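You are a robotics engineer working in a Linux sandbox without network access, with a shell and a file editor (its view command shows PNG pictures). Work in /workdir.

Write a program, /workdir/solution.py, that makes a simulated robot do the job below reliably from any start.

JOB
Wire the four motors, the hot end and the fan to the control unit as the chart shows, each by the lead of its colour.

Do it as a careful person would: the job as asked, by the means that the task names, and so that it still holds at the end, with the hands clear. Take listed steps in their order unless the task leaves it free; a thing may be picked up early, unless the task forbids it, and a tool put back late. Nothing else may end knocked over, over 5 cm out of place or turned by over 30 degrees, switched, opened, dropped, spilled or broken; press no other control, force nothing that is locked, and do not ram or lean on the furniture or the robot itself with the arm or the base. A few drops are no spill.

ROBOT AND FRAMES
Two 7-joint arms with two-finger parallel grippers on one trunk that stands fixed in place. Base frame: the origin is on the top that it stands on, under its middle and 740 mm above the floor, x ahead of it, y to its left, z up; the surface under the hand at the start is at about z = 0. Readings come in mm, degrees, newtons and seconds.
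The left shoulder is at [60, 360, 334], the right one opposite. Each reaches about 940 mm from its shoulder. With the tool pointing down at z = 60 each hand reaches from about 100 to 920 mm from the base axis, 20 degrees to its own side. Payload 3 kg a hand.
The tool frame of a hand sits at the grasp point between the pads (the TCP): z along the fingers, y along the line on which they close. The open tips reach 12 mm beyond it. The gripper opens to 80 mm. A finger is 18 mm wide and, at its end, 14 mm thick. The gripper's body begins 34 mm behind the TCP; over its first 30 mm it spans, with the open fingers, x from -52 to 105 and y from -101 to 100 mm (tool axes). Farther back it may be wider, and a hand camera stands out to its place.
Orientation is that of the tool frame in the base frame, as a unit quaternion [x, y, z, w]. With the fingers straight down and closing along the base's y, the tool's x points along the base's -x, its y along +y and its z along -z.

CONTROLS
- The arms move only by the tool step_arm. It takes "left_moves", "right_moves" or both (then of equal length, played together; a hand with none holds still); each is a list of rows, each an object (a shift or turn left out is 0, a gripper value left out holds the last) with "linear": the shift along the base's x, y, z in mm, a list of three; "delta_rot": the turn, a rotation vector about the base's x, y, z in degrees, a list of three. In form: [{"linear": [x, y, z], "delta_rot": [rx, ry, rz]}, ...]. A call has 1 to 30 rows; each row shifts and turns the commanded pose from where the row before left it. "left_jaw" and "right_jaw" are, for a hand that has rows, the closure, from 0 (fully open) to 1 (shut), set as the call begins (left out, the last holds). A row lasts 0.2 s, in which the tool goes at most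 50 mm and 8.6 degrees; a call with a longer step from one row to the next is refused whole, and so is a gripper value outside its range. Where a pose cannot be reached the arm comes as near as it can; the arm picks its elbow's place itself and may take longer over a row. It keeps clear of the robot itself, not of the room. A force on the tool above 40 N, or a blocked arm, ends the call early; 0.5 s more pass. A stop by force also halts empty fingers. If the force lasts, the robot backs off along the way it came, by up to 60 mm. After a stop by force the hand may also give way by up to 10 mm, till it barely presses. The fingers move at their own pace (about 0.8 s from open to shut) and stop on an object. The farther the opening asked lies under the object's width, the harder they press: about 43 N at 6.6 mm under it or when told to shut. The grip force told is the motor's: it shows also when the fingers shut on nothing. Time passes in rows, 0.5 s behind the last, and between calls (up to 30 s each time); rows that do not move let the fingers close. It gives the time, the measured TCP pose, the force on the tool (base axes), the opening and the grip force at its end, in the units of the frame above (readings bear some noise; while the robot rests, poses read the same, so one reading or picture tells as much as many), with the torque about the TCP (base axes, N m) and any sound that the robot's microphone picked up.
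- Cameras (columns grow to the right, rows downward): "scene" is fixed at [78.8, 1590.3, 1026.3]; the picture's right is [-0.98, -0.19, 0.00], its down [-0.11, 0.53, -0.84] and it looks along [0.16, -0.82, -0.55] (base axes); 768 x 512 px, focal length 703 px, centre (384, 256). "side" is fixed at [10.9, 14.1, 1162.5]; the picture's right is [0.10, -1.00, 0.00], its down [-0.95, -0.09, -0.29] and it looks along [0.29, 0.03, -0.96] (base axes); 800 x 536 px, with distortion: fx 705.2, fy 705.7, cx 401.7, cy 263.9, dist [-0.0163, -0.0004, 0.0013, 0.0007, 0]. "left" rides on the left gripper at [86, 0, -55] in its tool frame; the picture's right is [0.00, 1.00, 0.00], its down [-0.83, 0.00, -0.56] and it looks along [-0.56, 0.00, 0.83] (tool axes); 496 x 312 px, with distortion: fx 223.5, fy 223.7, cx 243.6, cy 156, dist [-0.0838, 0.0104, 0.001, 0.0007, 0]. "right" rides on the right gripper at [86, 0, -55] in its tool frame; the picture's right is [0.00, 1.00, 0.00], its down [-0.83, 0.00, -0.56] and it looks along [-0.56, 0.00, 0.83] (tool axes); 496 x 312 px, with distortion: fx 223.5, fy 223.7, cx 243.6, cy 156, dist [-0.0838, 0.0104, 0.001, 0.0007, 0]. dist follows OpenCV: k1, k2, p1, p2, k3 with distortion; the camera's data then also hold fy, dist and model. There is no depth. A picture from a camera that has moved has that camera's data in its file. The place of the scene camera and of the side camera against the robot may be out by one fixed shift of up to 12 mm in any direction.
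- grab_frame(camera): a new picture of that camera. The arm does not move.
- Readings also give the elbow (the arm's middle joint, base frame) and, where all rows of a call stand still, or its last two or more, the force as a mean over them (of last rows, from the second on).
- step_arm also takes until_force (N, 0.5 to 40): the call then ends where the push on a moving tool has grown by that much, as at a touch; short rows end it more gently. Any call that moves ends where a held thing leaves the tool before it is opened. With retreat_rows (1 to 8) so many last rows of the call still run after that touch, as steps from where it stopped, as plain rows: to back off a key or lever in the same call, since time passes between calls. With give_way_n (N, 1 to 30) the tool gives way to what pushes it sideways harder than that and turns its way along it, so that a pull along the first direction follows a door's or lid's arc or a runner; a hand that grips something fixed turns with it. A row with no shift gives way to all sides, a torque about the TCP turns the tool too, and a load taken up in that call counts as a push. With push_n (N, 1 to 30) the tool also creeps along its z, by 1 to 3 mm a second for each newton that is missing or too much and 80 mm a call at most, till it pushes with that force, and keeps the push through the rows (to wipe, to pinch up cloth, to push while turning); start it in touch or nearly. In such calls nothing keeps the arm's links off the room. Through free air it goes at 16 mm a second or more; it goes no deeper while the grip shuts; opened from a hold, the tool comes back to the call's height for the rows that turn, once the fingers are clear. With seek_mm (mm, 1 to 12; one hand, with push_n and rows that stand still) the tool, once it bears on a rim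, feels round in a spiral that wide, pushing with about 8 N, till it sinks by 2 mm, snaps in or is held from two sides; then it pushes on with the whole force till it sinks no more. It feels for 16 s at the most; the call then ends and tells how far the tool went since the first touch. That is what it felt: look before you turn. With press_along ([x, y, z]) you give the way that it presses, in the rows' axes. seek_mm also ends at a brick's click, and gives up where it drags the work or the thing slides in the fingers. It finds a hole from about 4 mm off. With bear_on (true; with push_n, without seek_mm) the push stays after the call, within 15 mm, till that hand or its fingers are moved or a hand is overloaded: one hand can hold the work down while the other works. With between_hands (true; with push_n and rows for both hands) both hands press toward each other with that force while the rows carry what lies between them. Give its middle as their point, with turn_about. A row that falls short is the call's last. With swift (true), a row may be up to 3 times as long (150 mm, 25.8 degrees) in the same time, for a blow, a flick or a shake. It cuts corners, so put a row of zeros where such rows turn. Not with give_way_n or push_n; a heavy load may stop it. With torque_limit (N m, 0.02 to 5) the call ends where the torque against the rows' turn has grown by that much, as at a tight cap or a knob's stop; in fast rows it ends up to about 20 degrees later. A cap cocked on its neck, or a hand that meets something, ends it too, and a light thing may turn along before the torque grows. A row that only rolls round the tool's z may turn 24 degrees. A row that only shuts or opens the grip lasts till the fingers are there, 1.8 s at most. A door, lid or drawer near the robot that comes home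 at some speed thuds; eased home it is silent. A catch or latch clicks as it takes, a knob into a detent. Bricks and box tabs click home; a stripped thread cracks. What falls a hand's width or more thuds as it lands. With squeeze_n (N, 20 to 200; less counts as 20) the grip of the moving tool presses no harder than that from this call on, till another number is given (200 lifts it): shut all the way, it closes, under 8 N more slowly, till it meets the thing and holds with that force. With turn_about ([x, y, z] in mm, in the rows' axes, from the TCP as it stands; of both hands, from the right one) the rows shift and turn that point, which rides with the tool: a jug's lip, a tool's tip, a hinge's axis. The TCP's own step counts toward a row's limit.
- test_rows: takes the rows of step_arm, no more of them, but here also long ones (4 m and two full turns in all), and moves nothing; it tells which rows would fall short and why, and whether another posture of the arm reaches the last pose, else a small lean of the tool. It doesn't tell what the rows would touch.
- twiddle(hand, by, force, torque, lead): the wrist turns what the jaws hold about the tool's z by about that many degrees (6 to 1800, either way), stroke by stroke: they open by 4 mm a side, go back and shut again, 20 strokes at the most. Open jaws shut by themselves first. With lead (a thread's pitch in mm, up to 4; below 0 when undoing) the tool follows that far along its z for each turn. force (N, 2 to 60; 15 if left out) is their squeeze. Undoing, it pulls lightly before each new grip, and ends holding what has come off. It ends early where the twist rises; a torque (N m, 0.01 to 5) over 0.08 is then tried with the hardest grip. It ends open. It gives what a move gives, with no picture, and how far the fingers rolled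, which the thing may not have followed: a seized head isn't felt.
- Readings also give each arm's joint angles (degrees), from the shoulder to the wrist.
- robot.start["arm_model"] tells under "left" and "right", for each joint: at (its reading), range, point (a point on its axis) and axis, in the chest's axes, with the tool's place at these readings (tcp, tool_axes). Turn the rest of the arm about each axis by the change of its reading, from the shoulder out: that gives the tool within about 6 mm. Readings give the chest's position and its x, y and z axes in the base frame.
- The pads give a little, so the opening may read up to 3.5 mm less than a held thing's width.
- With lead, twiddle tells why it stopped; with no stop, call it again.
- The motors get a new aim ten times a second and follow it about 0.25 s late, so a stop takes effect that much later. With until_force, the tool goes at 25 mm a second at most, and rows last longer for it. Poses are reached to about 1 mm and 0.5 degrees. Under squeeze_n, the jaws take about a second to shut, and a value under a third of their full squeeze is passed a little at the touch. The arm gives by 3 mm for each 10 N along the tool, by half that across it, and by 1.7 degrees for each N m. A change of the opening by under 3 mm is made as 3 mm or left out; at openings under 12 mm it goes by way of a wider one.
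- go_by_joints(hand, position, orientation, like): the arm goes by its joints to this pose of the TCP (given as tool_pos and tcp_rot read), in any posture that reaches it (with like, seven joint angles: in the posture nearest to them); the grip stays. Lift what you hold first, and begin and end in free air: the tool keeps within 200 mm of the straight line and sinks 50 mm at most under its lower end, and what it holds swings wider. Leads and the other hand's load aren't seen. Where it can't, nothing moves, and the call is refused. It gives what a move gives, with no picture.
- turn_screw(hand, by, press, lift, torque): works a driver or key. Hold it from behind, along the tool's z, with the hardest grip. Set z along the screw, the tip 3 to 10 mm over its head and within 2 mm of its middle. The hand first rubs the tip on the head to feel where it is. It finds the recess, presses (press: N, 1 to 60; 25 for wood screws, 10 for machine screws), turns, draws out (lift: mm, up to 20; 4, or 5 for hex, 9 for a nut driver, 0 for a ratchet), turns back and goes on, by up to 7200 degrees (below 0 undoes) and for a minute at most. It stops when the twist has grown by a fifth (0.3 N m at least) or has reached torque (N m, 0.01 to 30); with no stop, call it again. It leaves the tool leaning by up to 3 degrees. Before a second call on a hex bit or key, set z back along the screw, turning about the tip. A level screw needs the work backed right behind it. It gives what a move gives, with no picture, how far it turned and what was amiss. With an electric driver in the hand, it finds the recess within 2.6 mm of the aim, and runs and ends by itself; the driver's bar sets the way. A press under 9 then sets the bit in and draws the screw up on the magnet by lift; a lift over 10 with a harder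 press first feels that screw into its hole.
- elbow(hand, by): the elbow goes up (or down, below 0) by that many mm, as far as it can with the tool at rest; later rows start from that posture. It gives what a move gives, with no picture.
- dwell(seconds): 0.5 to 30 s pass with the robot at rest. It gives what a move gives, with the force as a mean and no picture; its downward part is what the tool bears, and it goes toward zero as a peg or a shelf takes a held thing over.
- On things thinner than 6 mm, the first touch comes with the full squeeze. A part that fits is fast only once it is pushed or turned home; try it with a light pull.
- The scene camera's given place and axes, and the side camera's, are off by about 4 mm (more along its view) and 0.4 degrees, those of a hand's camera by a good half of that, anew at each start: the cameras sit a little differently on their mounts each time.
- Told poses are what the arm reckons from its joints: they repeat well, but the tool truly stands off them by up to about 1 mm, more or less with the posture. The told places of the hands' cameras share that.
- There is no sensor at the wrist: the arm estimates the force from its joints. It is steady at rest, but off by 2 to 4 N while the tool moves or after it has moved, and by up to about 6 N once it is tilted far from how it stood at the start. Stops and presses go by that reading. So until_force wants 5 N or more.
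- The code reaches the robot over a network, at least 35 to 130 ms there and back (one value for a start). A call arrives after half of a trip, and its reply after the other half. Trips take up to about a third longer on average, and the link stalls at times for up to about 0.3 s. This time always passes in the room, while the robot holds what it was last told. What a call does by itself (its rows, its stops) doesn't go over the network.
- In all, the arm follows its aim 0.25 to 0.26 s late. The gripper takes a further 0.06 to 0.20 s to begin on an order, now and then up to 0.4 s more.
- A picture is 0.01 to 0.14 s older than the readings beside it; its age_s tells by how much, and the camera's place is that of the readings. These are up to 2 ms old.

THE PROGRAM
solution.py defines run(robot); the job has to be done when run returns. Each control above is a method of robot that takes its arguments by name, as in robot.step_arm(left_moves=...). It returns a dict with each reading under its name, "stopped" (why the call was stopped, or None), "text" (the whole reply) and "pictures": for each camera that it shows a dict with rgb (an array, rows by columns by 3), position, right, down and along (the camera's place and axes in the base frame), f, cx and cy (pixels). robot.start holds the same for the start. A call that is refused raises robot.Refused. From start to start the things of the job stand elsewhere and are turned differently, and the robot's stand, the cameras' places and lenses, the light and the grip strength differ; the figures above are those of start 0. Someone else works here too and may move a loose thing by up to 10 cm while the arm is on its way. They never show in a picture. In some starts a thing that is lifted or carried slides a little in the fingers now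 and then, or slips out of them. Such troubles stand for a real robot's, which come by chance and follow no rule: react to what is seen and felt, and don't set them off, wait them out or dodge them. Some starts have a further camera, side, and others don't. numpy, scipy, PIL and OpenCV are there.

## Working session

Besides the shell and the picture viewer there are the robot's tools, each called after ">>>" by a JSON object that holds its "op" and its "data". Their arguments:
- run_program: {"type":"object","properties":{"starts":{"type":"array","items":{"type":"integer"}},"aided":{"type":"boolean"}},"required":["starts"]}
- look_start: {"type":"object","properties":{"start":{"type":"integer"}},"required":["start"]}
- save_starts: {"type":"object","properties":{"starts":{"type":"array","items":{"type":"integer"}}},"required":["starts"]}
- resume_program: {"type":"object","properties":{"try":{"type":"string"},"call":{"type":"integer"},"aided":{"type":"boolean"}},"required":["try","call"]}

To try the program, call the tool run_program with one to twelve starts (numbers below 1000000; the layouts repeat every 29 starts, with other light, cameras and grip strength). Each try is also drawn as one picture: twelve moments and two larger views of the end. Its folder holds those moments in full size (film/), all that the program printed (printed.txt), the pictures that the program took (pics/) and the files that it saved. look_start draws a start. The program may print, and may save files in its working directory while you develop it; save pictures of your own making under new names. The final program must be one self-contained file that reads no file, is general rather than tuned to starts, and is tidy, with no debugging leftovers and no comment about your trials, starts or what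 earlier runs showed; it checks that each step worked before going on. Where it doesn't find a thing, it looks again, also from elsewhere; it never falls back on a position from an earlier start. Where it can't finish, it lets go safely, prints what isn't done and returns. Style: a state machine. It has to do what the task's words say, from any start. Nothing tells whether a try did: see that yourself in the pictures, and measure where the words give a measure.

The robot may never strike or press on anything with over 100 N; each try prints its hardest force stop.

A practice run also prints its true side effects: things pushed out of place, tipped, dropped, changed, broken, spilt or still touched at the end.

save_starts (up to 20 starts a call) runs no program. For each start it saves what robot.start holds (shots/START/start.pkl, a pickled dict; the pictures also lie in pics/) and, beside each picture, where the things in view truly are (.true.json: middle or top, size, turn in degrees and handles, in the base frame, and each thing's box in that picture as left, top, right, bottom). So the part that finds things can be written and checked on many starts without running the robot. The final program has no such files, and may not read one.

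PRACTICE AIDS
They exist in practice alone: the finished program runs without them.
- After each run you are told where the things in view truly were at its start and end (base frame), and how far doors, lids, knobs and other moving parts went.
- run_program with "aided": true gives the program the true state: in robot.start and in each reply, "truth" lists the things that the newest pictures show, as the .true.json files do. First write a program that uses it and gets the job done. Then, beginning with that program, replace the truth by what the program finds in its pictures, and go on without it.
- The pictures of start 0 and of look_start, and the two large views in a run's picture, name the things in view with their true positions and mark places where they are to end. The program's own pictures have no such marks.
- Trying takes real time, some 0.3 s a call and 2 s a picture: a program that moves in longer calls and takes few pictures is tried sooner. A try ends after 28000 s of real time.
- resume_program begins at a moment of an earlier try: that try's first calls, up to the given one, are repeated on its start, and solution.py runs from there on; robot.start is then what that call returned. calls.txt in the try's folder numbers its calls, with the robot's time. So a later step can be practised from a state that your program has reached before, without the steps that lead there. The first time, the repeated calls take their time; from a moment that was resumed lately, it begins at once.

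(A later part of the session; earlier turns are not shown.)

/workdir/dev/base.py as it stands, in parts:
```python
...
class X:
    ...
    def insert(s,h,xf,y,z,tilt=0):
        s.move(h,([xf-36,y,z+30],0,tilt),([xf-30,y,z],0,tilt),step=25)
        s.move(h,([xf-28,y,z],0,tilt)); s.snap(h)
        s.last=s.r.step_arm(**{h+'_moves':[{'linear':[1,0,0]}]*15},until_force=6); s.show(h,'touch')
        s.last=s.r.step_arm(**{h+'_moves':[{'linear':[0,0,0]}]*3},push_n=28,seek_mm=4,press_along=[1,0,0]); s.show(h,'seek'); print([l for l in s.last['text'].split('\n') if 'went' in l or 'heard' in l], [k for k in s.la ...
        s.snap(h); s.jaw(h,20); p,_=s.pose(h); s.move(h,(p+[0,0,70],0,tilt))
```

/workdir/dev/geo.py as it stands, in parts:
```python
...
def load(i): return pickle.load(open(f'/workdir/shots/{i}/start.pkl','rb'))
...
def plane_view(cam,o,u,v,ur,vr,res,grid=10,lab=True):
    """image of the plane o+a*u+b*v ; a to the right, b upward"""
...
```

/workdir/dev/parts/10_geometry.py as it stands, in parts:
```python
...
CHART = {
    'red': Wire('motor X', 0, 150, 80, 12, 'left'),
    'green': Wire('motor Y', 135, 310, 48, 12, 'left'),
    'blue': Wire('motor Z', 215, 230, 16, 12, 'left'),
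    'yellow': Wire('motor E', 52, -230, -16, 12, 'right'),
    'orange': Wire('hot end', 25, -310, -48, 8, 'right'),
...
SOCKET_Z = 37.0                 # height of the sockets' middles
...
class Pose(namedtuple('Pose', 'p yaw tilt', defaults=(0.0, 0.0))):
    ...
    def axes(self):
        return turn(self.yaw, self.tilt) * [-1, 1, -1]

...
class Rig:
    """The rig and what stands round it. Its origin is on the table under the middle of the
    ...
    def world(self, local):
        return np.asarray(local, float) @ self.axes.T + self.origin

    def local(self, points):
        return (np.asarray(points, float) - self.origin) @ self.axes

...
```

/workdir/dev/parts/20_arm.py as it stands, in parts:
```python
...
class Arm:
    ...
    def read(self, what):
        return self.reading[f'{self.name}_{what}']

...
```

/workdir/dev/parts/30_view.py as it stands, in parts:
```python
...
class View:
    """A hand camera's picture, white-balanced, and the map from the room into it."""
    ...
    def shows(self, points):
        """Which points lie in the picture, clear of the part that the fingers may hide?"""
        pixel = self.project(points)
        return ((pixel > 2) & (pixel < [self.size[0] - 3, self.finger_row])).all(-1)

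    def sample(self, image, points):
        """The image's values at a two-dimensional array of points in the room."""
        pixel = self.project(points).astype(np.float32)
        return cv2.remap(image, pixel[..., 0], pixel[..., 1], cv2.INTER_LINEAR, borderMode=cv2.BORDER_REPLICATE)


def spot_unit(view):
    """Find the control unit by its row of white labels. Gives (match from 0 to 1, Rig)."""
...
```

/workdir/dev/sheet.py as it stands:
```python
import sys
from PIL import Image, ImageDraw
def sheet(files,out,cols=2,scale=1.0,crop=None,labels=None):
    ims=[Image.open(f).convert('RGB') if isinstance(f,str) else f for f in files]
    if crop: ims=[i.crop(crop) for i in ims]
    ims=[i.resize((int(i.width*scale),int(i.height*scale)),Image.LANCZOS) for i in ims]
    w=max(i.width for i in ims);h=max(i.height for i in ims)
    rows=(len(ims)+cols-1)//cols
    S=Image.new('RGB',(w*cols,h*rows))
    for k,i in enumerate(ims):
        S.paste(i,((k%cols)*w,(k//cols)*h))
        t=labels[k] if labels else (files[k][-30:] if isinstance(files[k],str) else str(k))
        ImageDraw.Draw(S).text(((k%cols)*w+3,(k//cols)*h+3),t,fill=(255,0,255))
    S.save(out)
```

View /workdir/view/a.png

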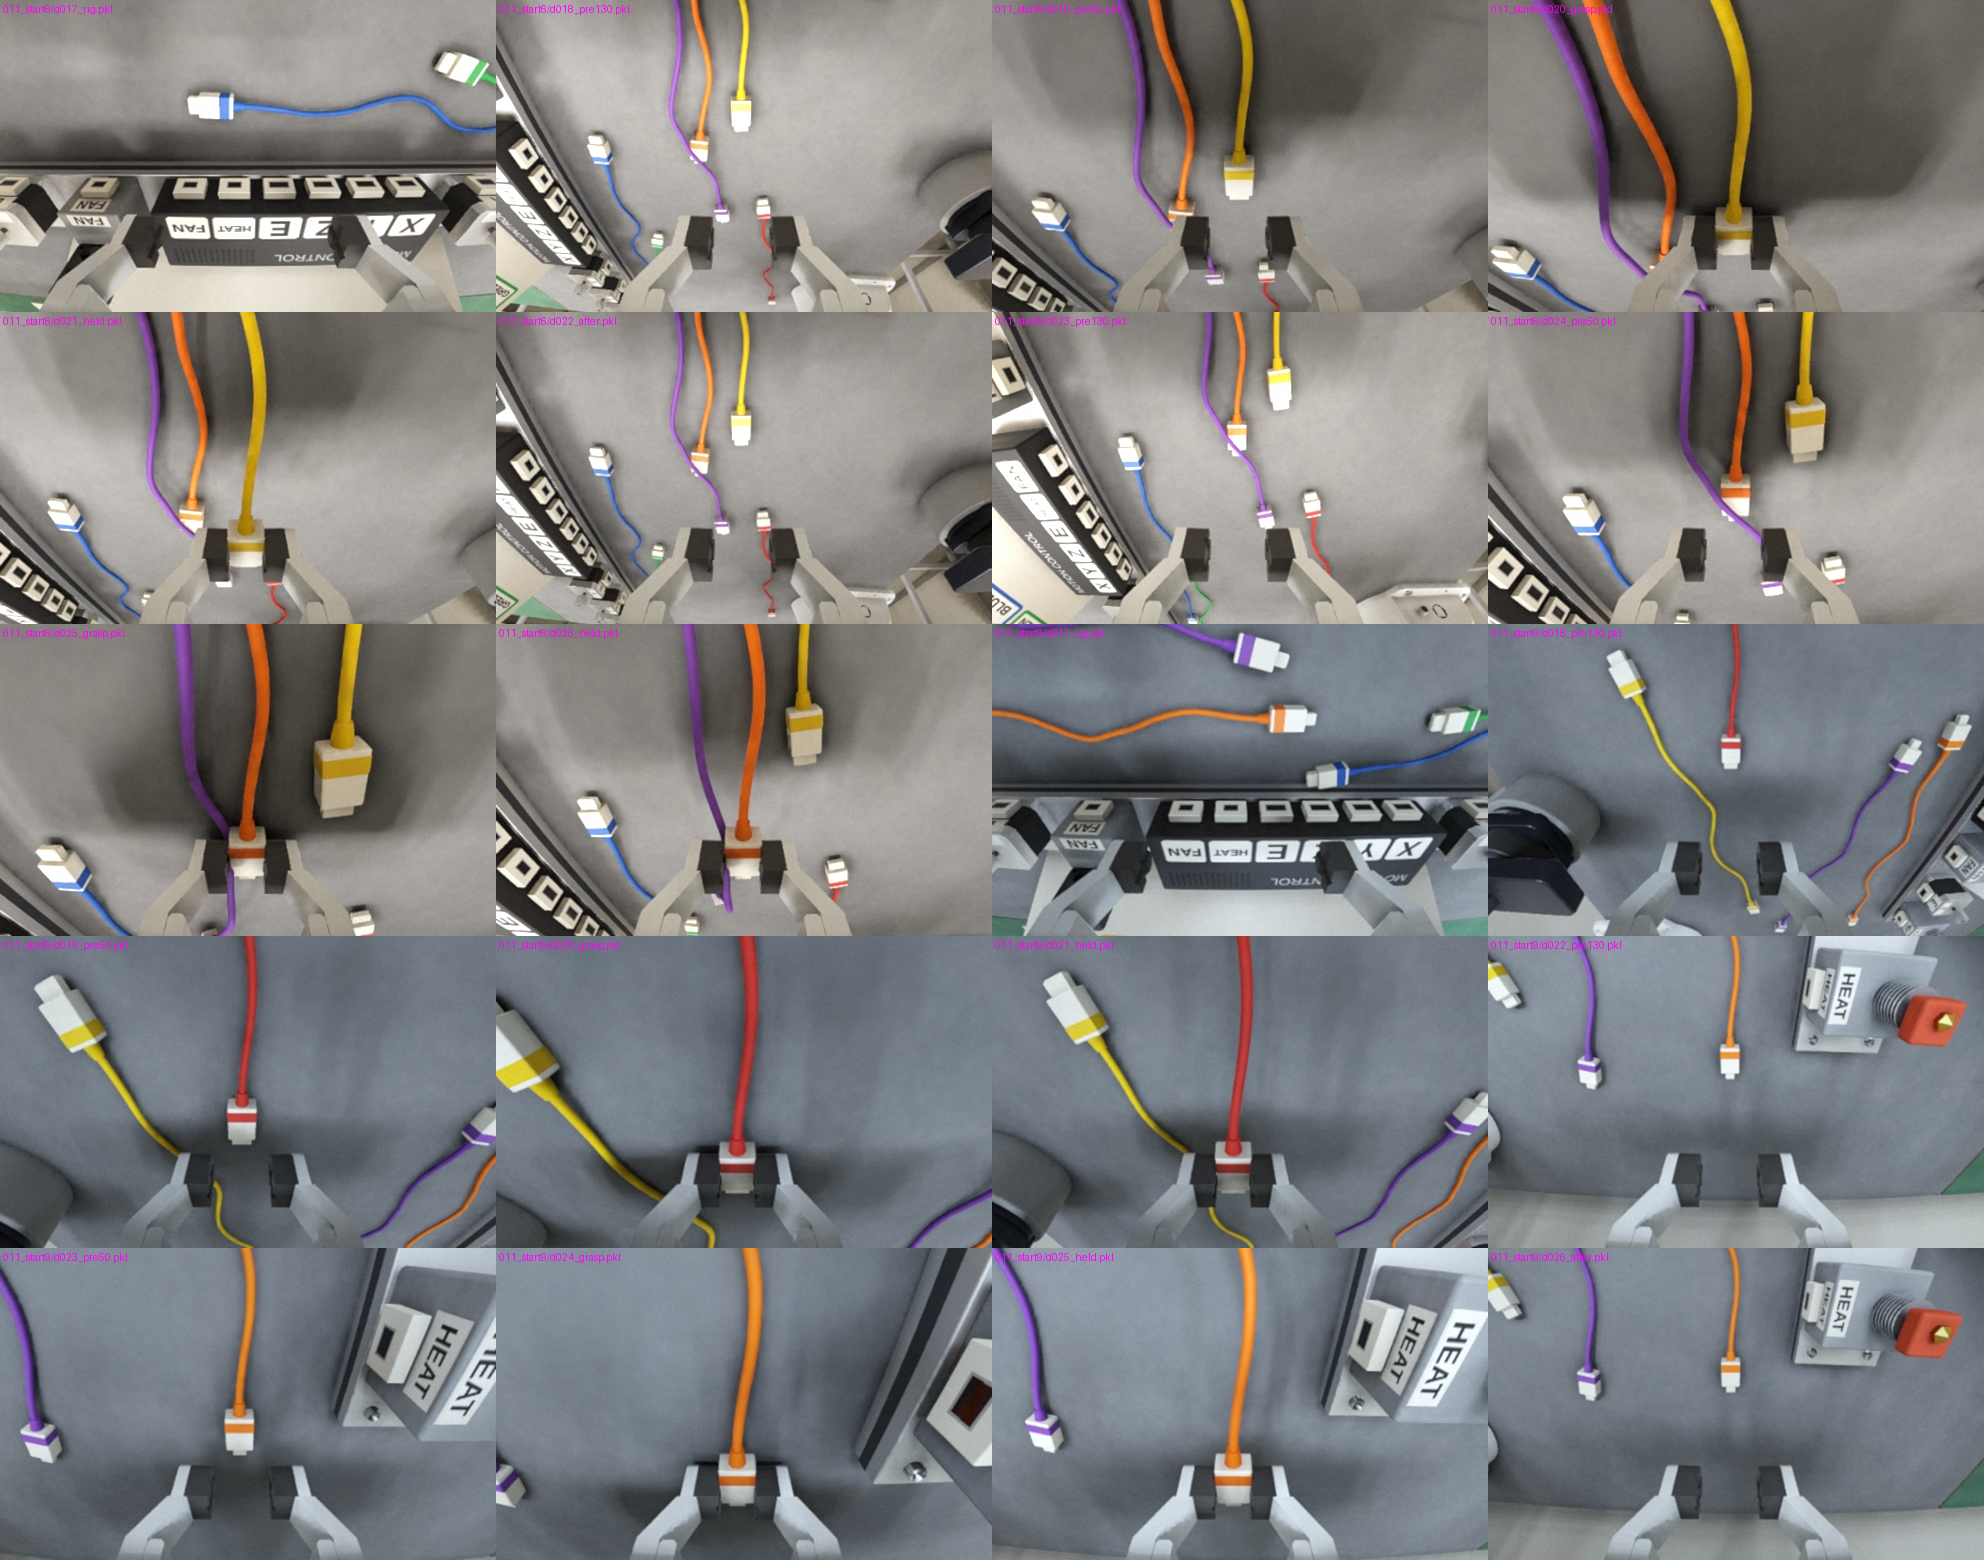

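```bash
cd /workdir; cat > dev/data.py <<'EOF'
import pickle,glob,sys,re,numpy as np,importlib.util
from scipy.spatial.transform import Rotation
sys.path.insert(0,'/workdir/dev')
from sheet import *
np.set_printoptions(precision=2,suppress=True,linewidth=200)
def lib():
    src=''.join(open(f).read() for f in sorted(glob.glob('/workdir/dev/parts/[0-9]*.py')))
    open('/tmp/sol.py','w').write(src)
    spec=importlib.util.spec_from_file_location('sol','/tmp/sol.py'); m=importlib.util.module_from_spec(spec); sys.modules['sol']=m; spec.loader.exec_module(m); return m
def data(run,tag='*',start='*'):
    for f in sorted(glob.glob(f'/workdir/runs/{run}_start{start}/d*_{tag}.pkl'),key=lambda f:(int(re.search(r'start(\d+)',f).group(1)),f)):
        d=pickle.load(open(f,'rb')); d['file']=f; d['start']=int(re.search(r'start(\d+)',f).group(1)); h=d['hand']; st=d['state']
        d['p']=np.array(st[h+'_tool_pos']); d['R']=Rotation.from_quat(st[h+'_tcp_rot']).as_matrix(); d['w']=st[h+'_width']
        yield d
def things(d):
    t=d['truth']; return t['things'] if isinstance(t,dict) else t
EOF
python3 - <<'EOF'
import sys; sys.path.insert(0,'dev')
from data import *; from geo import plane_view
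ims=[];lab=[]
for d in list(data('011','pre130'))[:30:8]+list(data('011','rig'))[:20:5]:
    ims.append(plane_view(d['pic'],d['p']+d['R']@[9,0,0],d['R'][:,1],d['R'][:,2],(d['w']/2-8,d['w']/2+32),(-35,20),0.1,grid=5)); lab.append(f"{d['start']} {d['hand']} {d['w']}")
sheet(ims,'view/a.png',cols=4,labels=lab)
EOF
```

```text
(no output)
```

View /workdir/view/a.png

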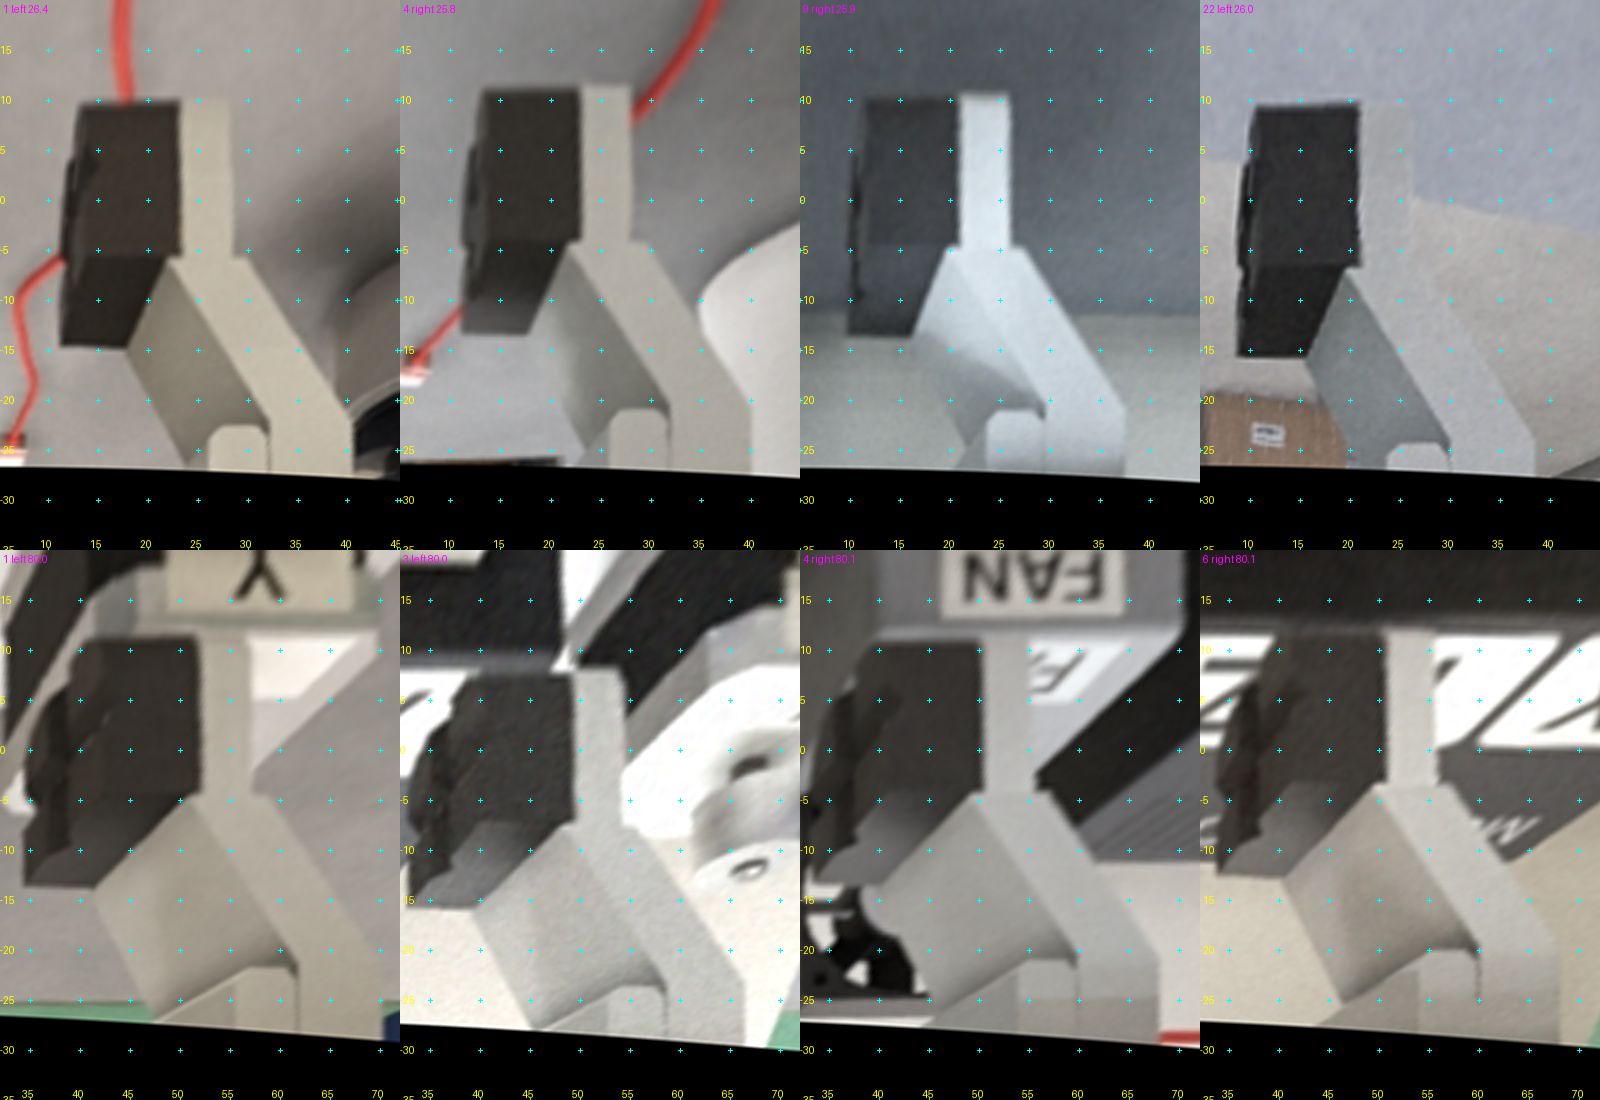

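```bash
cd /workdir; cat > dev/parts/32_fit.py <<'EOF'

def edges(*lines):
    """Points along lines, each given as (one end, other end, the way to its bright side)."""
    points, ways = [], []
    for start, end, way in lines:
        count = max(2, int(np.linalg.norm(np.subtract(end, start)) / 1.5))
        points += list(np.linspace(start, end, count))
        ways += [way] * count
    return np.array([points, ways], float)


def mirrored(model):
    """An edge model together with its mirror image in y."""
    return np.concatenate([model, model * [1, -1, 1]], axis=1)


def edge_match(view, image, model, places, axes, blur, scale=40.0):
    """How well the model's edges show in the image, for each of many poses of the model."""
    points = places[:, None] + model[0] @ axes.transpose(0, 2, 1)
    ways = model[1] @ axes.transpose(0, 2, 1)
    rays = points - view.origin
    distance = np.linalg.norm(rays, axis=2, keepdims=True)
    across = np.sqrt(np.maximum(1 - ((rays * ways).sum(2, keepdims=True) / distance) ** 2, 0.1))
    step = ways * blur * distance / view.focus[0] / across
    rise = view.sample(image, points + step) - view.sample(image, points - step)
    return (rise / (abs(rise) + scale)).mean(1)


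def search(score, guess, spread, rounds=12, count=300):
    """Maximise score(candidates, blur) near guess, from a coarse blur to a fine one."""
    random = np.random.default_rng(0)
    mean, scatter = np.array(guess, float), np.diag(np.square(spread))
    for blur in np.geomspace(3.0, 0.9, rounds):
        candidates = random.multivariate_normal(mean, scatter, count)
        best = candidates[np.argsort(score(candidates, blur))[-count // 8:]]
        mean, scatter = best.mean(0), 0.85 * np.cov(best.T) + 0.3 * scatter
    return mean, float(score(mean[None], 1.2)[0])


def fit_mount(view, tcp, axes, opening):
    """How far the camera sits off its told place, in the tool frame, judged by the pads."""
    y = opening / 2
    pads = mirrored(edges(([9, y + 10, -4], [9, y + 10, 9], [0, 1, 0]),
                          ([8, y + 9, -5], [-8, y + 9, -5], [0, 1, 0]),
                          ([9, y + 1, 10.3], [9, y + 9, 10.3], [0, 0, 1])))

    def score(shifts, blur):
        return edge_match(view, view.white, pads, tcp - shifts @ axes.T, np.tile(axes, (len(shifts), 1, 1)), blur)

    return search(score, [0, 0, 0], [2.5, 2.5, 2.5])

EOF
python3 - <<'EOF'
import sys,time; sys.path.insert(0,'dev')
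from data import *
S=lib(); import collections
R=collections.defaultdict(list); t=time.time()
for d in data('011'):
    if d['tag'] in('first','survey','rig','pre130'):
        m,s=S.fit_mount(S.View(d['pic']),d['p'],d['R'],d['w'])
        told=d['R'].T@(np.array(d['pic']['position'])-d['p'])
        R[d['start'],d['hand']].append((d['tag'],m,s,told))
print(time.time()-t)
for k,v in R.items():
    print(k,v[0][3],' '.join(f"{t[:3]}{np.round(m,1)}{s:.2f}" for t,m,s,_ in v))
M=np.array([np.median([x[1] for x in v if x[0]!='pre130'],0) for v in R.values()]); print(M.mean(0),M.std(0))
EOF
```

```text
3.905508041381836
(1, 'left') [ 86.32   0.57 -53.53] fir[-2.3 -0.1  0.5]0.71 sur[-1.9 -0.4  0.8]0.66 rig[-2.6 -0.3  1. ]0.69 rig[-2.3 -0.   1.4]0.60 pre[ 0.5 -0.1  0. ]0.71 pre[-1.   0.9  0.4]0.67
(1, 'right') [ 85.83  -0.19 -54.19] fir[-1.3  2.1  2.6]0.73 sur[-0.9  2.   2.6]0.65 rig[-1.2  2.   2.7]0.71 rig[-1.4  2.   2.8]0.65 pre[0.1 2.3 1.5]0.71
(3, 'left') [ 84.75   0.05 -54.95] fir[ 1.7 -0.5  2. ]0.76 sur[ 2.2 -0.2  2. ]0.69 rig[ 2.  -0.6  1.3]0.70 rig[ 2.  -0.6  1.2]0.64 pre[ 2.3 -1.5  0.2]0.70 pre[ 2.2 -1.8  0.3]0.73
(3, 'right') [ 85.    -0.15 -54.39] fir[ 2.7  5.  -1. ]0.73 sur[ 2.6  4.5 -1.2]0.72 rig[ 2.5  4.8 -1. ]0.64 rig[ 2.1  4.9 -1.4]0.63 pre[ 4.   5.2 -2.2]0.71
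(4, 'left') [ 85.64  -0.65 -54.44] fir[-4.1  1.6  3.7]0.70 sur[-3.8  1.9  4. ]0.66 rig[-3.8  1.7  3.9]0.67 rig[-4.1  1.7  3.9]0.53 pre[-2.9  0.9  2.2]0.69 pre[-3.2  0.5  2.2]0.70
(4, 'right') [ 85.33  -0.26 -54.44] fir[ 0.5 -0.4 -0.7]0.72 sur[ 0.6 -0.5 -0.5]0.65 rig[-0.1 -0.3 -0.7]0.65 rig[ 0.6 -0.4 -0.5]0.53 pre[ 1.4 -0.5 -2.1]0.68
(6, 'left') [ 86.02   0.38 -54.21] fir[ 1.9 -0.5 -3. ]0.72 sur[ 1.9 -0.1 -3.4]0.69 rig[ 1.5  0.  -2.7]0.68 rig[ 1.7 -0.2 -2.4]0.56 pre[ 4.1 -0.4 -4.2]0.70 pre[ 3.   0.7 -4.1]0.67
(6, 'right') [ 84.59  -0.35 -54.16] fir[ 1.9 -0.6 -2.8]0.74 sur[ 0.9 -0.9 -2.3]0.66 rig[ 0.6 -0.6 -2.5]0.69 rig[ 0.9 -1.1 -2. ]0.59 pre[ 2.1 -1.  -2.9]0.70 pre[ 2.3 -0.9 -3.2]0.73
(9, 'left') [ 85.5   -0.43 -54.3 ] fir[ 3.2  0.7 -3.7]0.70 sur[ 3.2  1.2 -3.8]0.66 rig[ 3.   1.5 -3.3]0.67 rig[ 2.8  1.1 -4.3]0.60 pre[ 3.6  0.2 -5.4]0.70 pre[ 3.3 -0.1 -5.3]0.68
(9, 'right') [ 85.67  -0.59 -54.55] fir[ 1.4  1.8 -1.5]0.70 sur[ 2.1  1.3 -1.5]0.64 rig[ 1.   1.9 -1.5]0.62 rig[ 2.1  1.8 -1.5]0.62 pre[ 3.3  1.1 -3.2]0.68 pre[ 3.4  1.2 -3. ]0.68
(10, 'left') [ 84.55   0.48 -54.72] fir[ 3.8  0.5 -0.3]0.72 sur[ 3.6  0.8 -0.2]0.69 rig[ 3.5  1.  -0.6]0.68 rig[ 3.7  0.7 -0.5]0.61
(10, 'right') [ 85.33   0.31 -54.53] fir[ 2.9 -1.2 -1.7]0.70 sur[ 2.9 -1.1 -1.8]0.60 rig[ 3.  -1.1 -1.8]0.60 rig[ 2.6 -0.8 -1.8]0.58
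(17, 'left') [ 85.93  -0.69 -53.96] fir[-1.6  1.8 -1. ]0.69 sur[-1.3  1.7 -0.9]0.66 rig[-1.8  2.2 -0.4]0.63 rig[-1.7  1.9 -0.6]0.56 pre[ 0.2  0.7 -1.7]0.65 pre[-0.4  0.8 -1.8]0.67
(17, 'right') [ 85.63  -0.21 -54.71] fir[ 1.2 -2.4  2.1]0.67 sur[ 1.2 -2.6  1.8]0.62 rig[ 1.1 -2.5  1.9]0.64 rig[ 1.4 -2.1  1.8]0.56 pre[ 2.9 -2.4  0.2]0.65
(20, 'left') [ 85.8    0.63 -53.85] fir[ 4.9  0.2 -4. ]0.71 sur[ 5.   0.3 -3.7]0.70 rig[ 4.3 -0.3 -3.6]0.69 rig[ 4.6 -0.2 -3.6]0.57 pre[ 5.7  1.3 -5. ]0.71 pre[ 7.2  0.3 -4.9]0.70
(20, 'right') [ 85.36   0.19 -54.27] fir[-0.6  0.4  1.1]0.68 sur[-1.   0.5  0.9]0.62 rig[-1.6  0.8  1.1]0.64 rig[-1.4  0.5  0.9]0.53 pre[ 0.8  0.4 -0.2]0.67 pre[ 0.9  0.6 -0.1]0.63
(22, 'left') [ 85.     0.55 -54.75] fir[-3.3  1.8  4.2]0.74 sur[-3.   2.2  4. ]0.69 rig[-3.4  1.8  3.6]0.72 rig[-3.   1.8  4.1]0.63 pre[-2.4  2.8  2.7]0.71 pre[-2.9  1.7  2.8]0.72
(22, 'right') [ 85.55   0.37 -54.38] fir[-3.3  0.3  6.2]0.72 sur[-3.4  0.5  6.4]0.62 rig[-3.2  0.2  6. ]0.68 rig[-2.9  0.5  5.8]0.65
(23, 'left') [ 84.72   0.76 -54.73] fir[ 3.9 -0.4 -2.8]0.70 sur[ 3.8 -0.6 -2.8]0.64 rig[ 4.  -0.1 -3.4]0.64 rig[ 3.8 -0.5 -3.4]0.60 pre[ 3.8 -0.  -4.8]0.65 pre[ 5.3  1.5 -4.7]0.68
(23, 'right') [ 85.36   0.04 -54.39] fir[ 2.6 -0.4 -1.7]0.71 sur[ 3.  -0.8 -1.7]0.63 rig[ 2.5 -0.7 -1.3]0.69 rig[ 2.4 -0.8 -1.8]0.58 pre[ 4.6 -0.1 -3. ]0.68
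(27, 'left') [ 84.74   0.72 -54.62] fir[-0.8 -2.9  1.6]0.67 sur[-0.8 -2.8  1.7]0.64 rig[-0.9 -2.9  1.1]0.65 rig[-0.6 -2.8  1.3]0.53 pre[ 1.2 -1.4 -0.3]0.64
(27, 'right') [ 85.02   0.23 -54.16] fir[ 2.9 -0.9 -0.9]0.73 sur[ 2.9 -1.2 -0.7]0.64 rig[ 2.3 -1.1 -0.9]0.66 rig[ 2.6 -1.5 -0.7]0.60 pre[ 4.4 -0.7 -2.2]0.67
(28, 'left') [ 84.64  -0.59 -54.63] fir[ 5.3  1.  -3.5]0.74 sur[ 5.6  1.5 -3.1]0.71 rig[ 5.3  1.  -4. ]0.68 rig[ 5.5  0.9 -3.8]0.58 pre[ 5.3  1.6 -4.9]0.72
(28, 'right') [ 85.13   0.38 -54.33] fir[ 2.2  0.3 -3.6]0.63 sur[ 2.4  0.6 -3.4]0.61 rig[ 2.1  0.4 -3.3]0.60 rig[ 2.3  0.7 -3.8]0.53 pre[ 3.4  0.4 -4.6]0.61
[ 1.02  0.31 -0.33] [2.58 1.59 2.67]
```

```bash
cd /workdir; python3 - <<'EOF'
p='dev/parts/32_fit.py'; s=open(p).read()
s=s.replace("""    y = opening / 2
    pads = mirrored(edges(([9, y + 10, -4], [9, y + 10, 9], [0, 1, 0]),
                          ([8, y + 9, -5], [-8, y + 9, -5], [0, 1, 0]),
                          ([9, y + 1, 10.3], [9, y + 9, 10.3], [0, 0, 1])))""","""    y = opening / 2 + 9.3
    pads = mirrored(edges(([9, y, -4], [9, y, 9], [0, 1, 0]),
                          ([8, y - 1, -5], [-8, y - 1, -5], [0, 1, 0]),
                          ([9, y - 8, 10.3], [9, y - 1, 10.3], [0, 0, 1])))""")
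s+='''
def turns(yaws, pitches=0.0, rolls=0.0):
    """As turn, for arrays of angles."""
    angles = np.stack(np.broadcast_arrays(yaws, -pitches, rolls), -1)
    return Rotation.from_euler('ZYX', angles, degrees=True).as_matrix()


def fit_rig(views, rig):
    """Refine the rig's place on the rims of the empty sockets. Gives (match, Rig)."""
    rims = []
    for wire in CHART.values():
        y, z = wire.tongue / 2 + 1.3, 3.4
        rim = mirrored(edges(([0, y, 1 - z], [0, y, z - 1], [0, 1, 0]), ([0, 1, z], [0, y - 1, z], [0, 0, 1]),
                             ([0, 1, -z], [0, y - 1, -z], [0, 0, -1]),
                             ([0, y + 3.7, -7], [0, y + 3.7, 7], [0, -1, 0])))
        rims += [rim + [[[0, place, SOCKET_Z]], [[0, 0, 0]]] for place in (wire.device, wire.unit)]
    rims = np.concatenate(rims, axis=1)
    seen = [rims[:, view.shows(rig.world(rims[0])) & (abs(rig.local(view.origin)[1] - rims[0, :, 1]) < 130)]
            for view in views]

    def score(poses, blur):
        return np.mean([edge_match(view, view.white, model, poses * [1, 1, 0], turns(poses[:, 2]), blur)
                        for view, model in zip(views, seen)], axis=0)

    place, match = search(score, [*rig.origin[:2], rig.yaw], [3, 4, 1])
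    return match, Rig(*place)

'''
open(p,'w').write(s)
EOF
cat >> dev/data.py <<'EOF'
_M={}
def mounts(S,run='011'):
    import collections,os
    R=collections.defaultdict(list)
    for d in data(run):
        if d['tag'] in('first','survey'): R[d['start'],d['hand']].append(S.fit_mount(S.View(d['pic']),d['p'],d['R'],d['w'])[0])
    for k,v in R.items(): _M[k]=np.mean(v,0)
    return _M
def view(S,d): return S.View(d['pic'],d['R']@_M[d['start'],d['hand']])
def cam(d):
    c=dict(d['pic']); c['position']=np.array(c['position'])+d['R']@_M[d['start'],d['hand']]; return c
EOF
python3 - <<'EOF'
import sys,time; sys.path.insert(0,'dev')
from data import *; from geo import plane_view
S=lib(); M=mounts(S); print(np.mean(list(M.values()),0))
ims=[];lab=[]
for st in (1,3,4,6,9,10,17,20,22,23,27,28):
    c=max([S.spot_unit(view(S,d)) for d in data('011','first',st)],key=lambda f:f[0])
    out=f'{st} coarse {c[0]:.2f} {c[1].origin[:2]}'
    for h in ('left','right'):
        ds=[d for d in data('011','rig',st) if d['hand']==h]; t=time.time()
        m,r=S.fit_rig([view(S,d) for d in ds],c[1]); out+=f' | {h} {m:.2f} {r.origin[:2]} {r.yaw:.2f}'
        if st in(1,9,22):
            for d in ds:
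                y=r.local(d['p'])[1].round(-1)
                ims.append(plane_view(cam(d),r.world([0,0,37]),-r.axes[:,1],(0,0,1),(-y-100,-y+100),(-15,20),0.11,grid=5)); lab.append(f"{st} {h}")
    print(out,round(time.time()-t,2))
sheet(ims[:6],'view/a.png',cols=1,labels=lab)
EOF
```

```text
[0.17 0.21 0.3 ]
1 coarse 0.79 [ 465.05 -159.73] | left 0.57 [ 464.11 -160.3 ] -0.05 | right 0.58 [ 463.74 -160.49] 0.06 0.28
3 coarse 0.85 [462.68 -63.33] | left 0.50 [463.95 -59.51] -0.01 | right 0.52 [463.59 -61.02] -0.07 0.17
4 coarse 0.88 [463.55  38.81] | left 0.54 [461.53  36.98] -0.16 | right 0.53 [464.06  39.58] -0.08 0.18
6 coarse 0.88 [464.02  39.1 ] | left 0.54 [463.8   39.56] -0.19 | right 0.57 [463.73  39.81] -0.05 0.18
9 coarse 0.88 [464.92  88.9 ] | left 0.54 [464.18  89.63] 0.02 | right 0.52 [464.16  89.5 ] -0.13 0.25
10 coarse 0.90 [462.55  38.69] | left 0.49 [463.11  39.61] -0.18 | right 0.50 [464.06  39.27] -0.07 0.17
17 coarse 0.88 [464.27 -60.34] | left 0.47 [463.95 -60.25] -0.19 | right 0.49 [464.37 -60.44] -0.09 0.17
20 coarse 0.88 [462.14  37.99] | left 0.55 [463.71  40.68] -0.21 | right 0.50 [463.3   39.39] 0.01 0.18
22 coarse 0.84 [465.25  35.72] | left 0.48 [464.03  40.36] 0.13 | right 0.52 [464.83  39.38] -0.06 0.28
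23 coarse 0.85 [463.46 -59.4 ] | left 0.44 [464.01 -59.43] -0.02 | right 0.55 [465.13 -60.13] 0.03 0.17
27 coarse 0.90 [462.71  89.65] | left 0.47 [464.13  89.44] -0.12 | right 0.53 [463.83  89.45] -0.02 0.17
28 coarse 0.84 [ 463.91 -163.33] | left 0.45 [ 462.63 -159.32] 0.02 | right 0.49 [ 463.58 -160.95] -0.00 0.17
```

View /workdir/view/a.png

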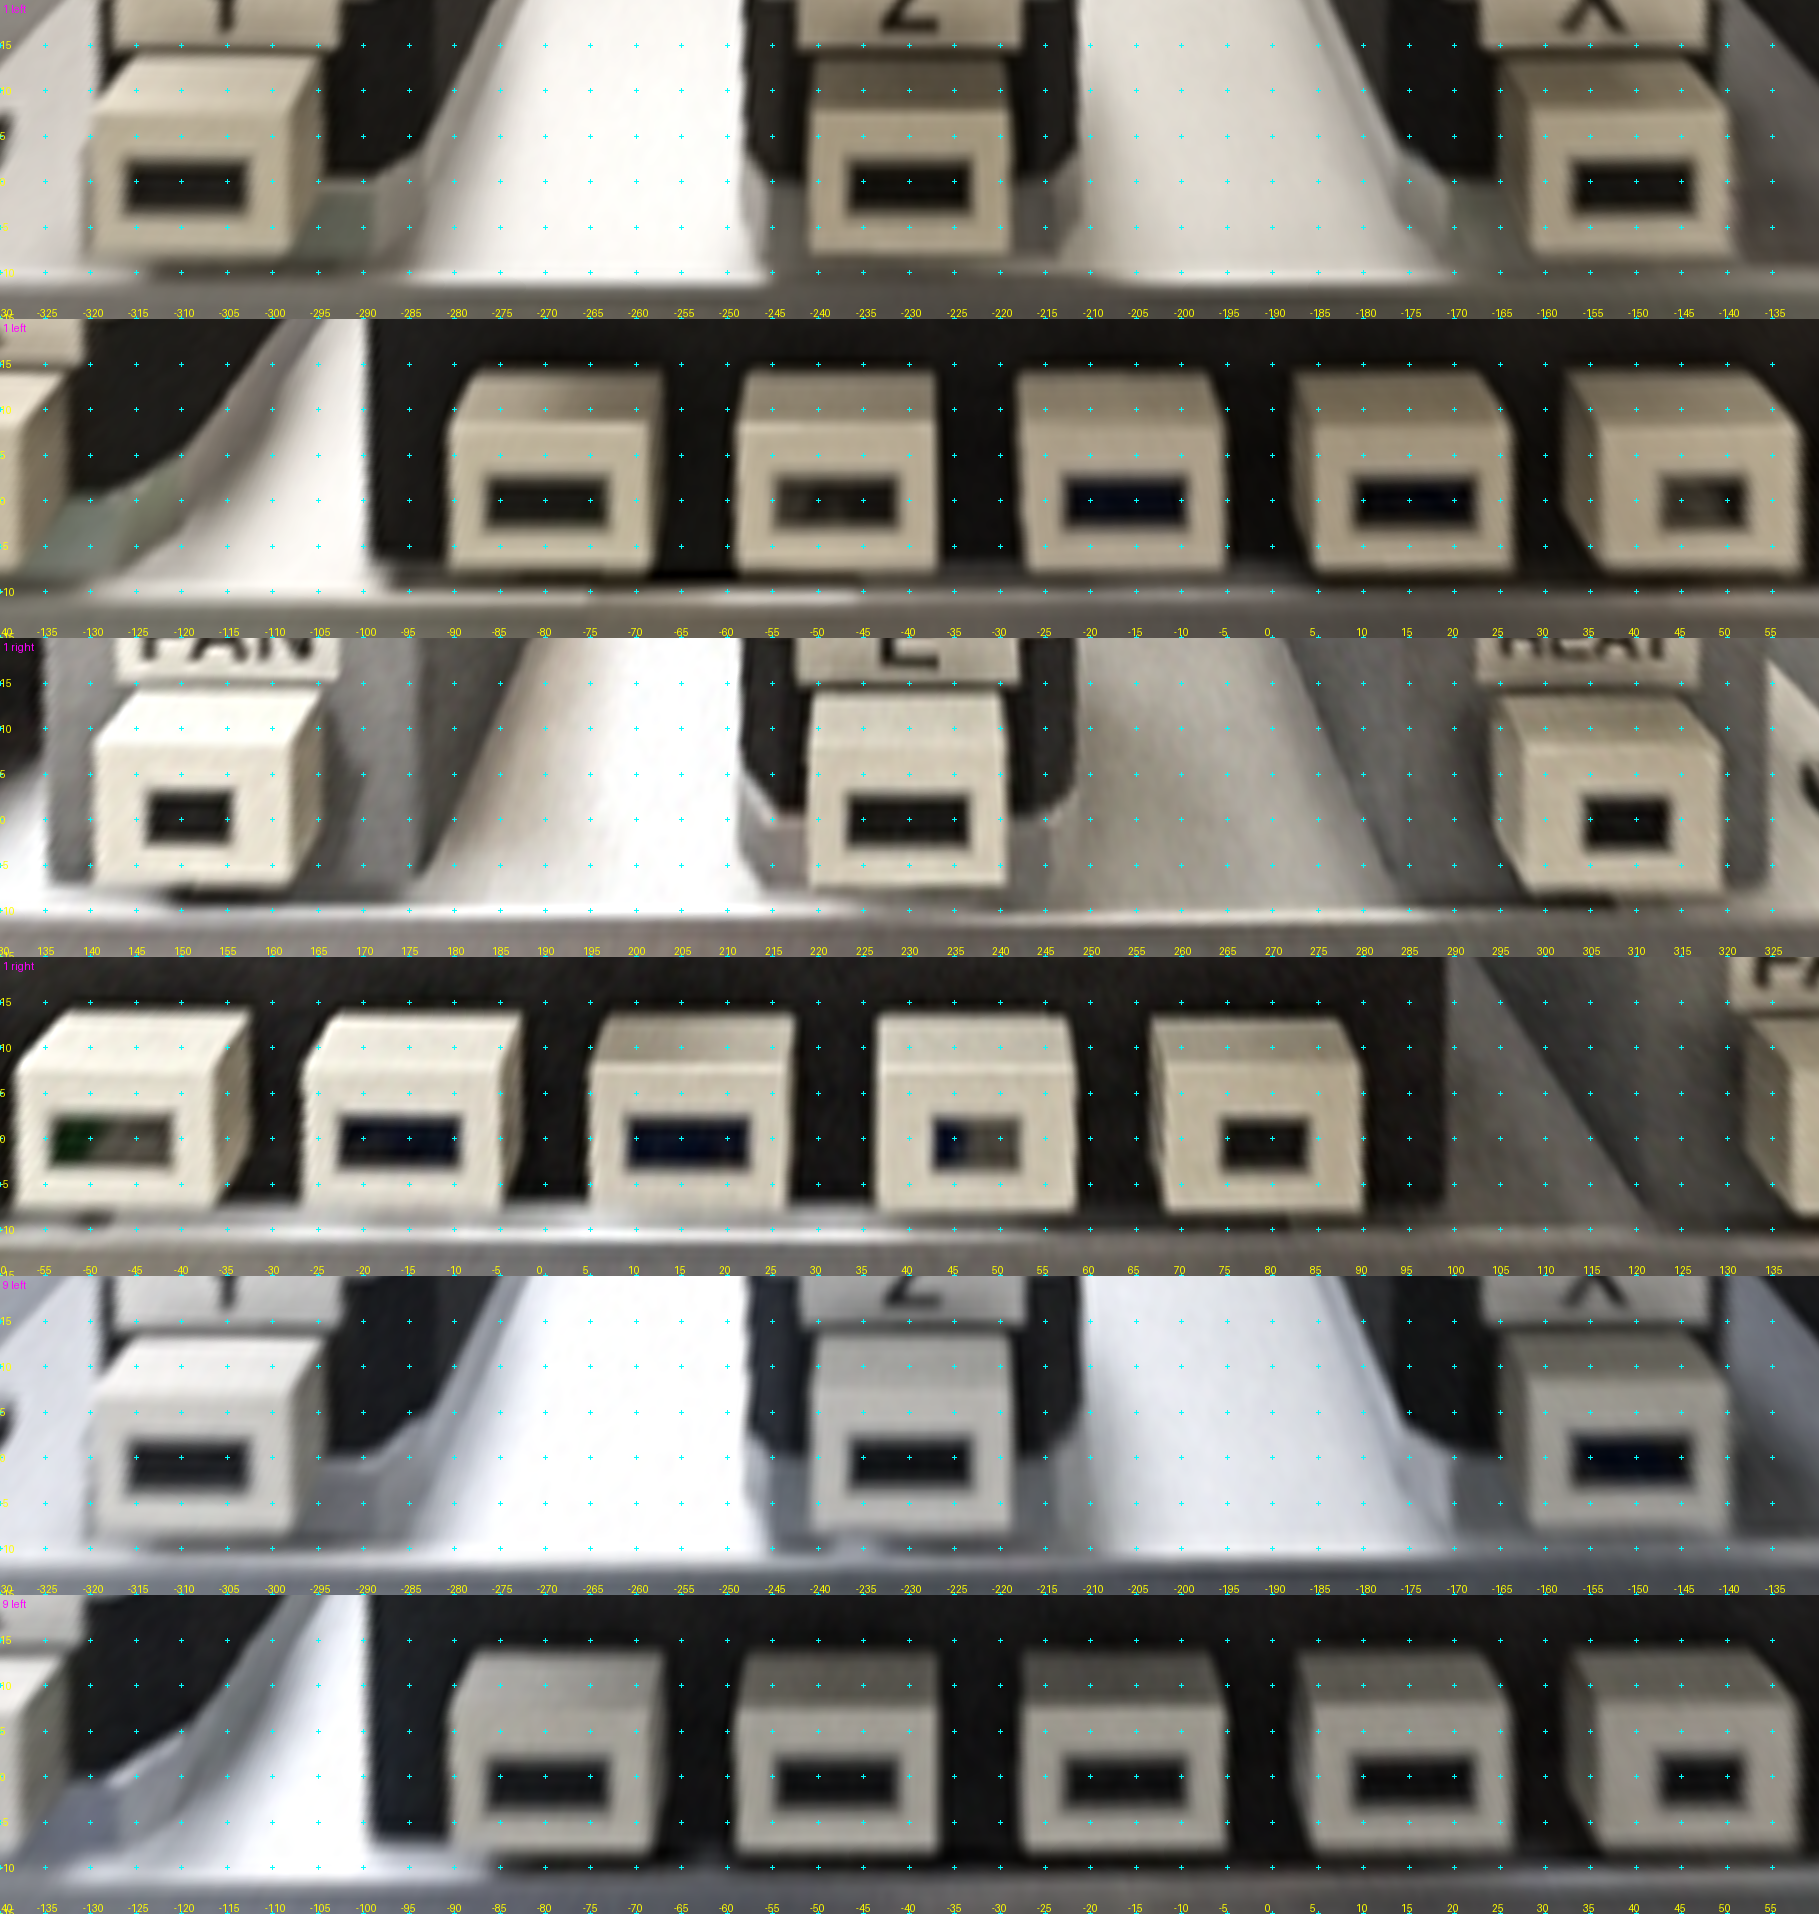

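```bash
cd /workdir; python3 - <<'EOF'
p='dev/parts/32_fit.py'; s=open(p).read()
s=s.replace("y, z = wire.tongue / 2 + 1.3, 3.4","y, z = wire.tongue / 2 + 0.8, 3.0").replace("([0, y + 3.7, -7], [0, y + 3.7, 7], [0, -1, 0])","([0, 11, -7], [0, 11, 7], [0, -1, 0])")
open(p,'w').write(s)
EOF
python3 - <<'EOF'
import sys,time; sys.path.insert(0,'dev')
from data import *; import cv2
import matplotlib; matplotlib.use('Agg')
EOF
python3 - <<'EOF'
import sys,time; sys.path.insert(0,'dev')
from data import *; import cv2
S=lib(); M=mounts(S)
ims=[];lab=[];rows=[]
for d in data('011','survey'):
    v=view(S,d)
    ims.append(Image.fromarray(np.clip(v.rgb,0,255).astype(np.uint8)[:240])); lab.append(f"{d['start']} {d['hand']}")
    hsv=cv2.cvtColor(v.rgb/255,cv2.COLOR_RGB2HSV)[:190]
    h=hsv[...,0][(hsv[...,1]>0.3)&(hsv[...,2]>0.25)]
    H=np.histogram((h+20)%360,bins=180,range=(0,360))[0]
    rows.append(np.clip(np.log1p(H)*50,0,255))
sheet(ims,'view/a.png',cols=4,labels=lab)
im=Image.fromarray(np.array(rows,np.uint8)).resize((1800,480),0).convert('RGB'); dr=ImageDraw.Draw(im)
for t in range(-20,340,10): dr.text(((t+20)*5,0),str(t),fill=(255,255,0)); dr.line([(t+20)*5,10,(t+20)*5,480],fill=(60,0,0))
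im.save('view/b.png')
EOF
```

```text
Traceback (most recent call last):
  File "<stdin>", line 3, in <module>
ModuleNotFoundError: No module named 'matplotlib'
```

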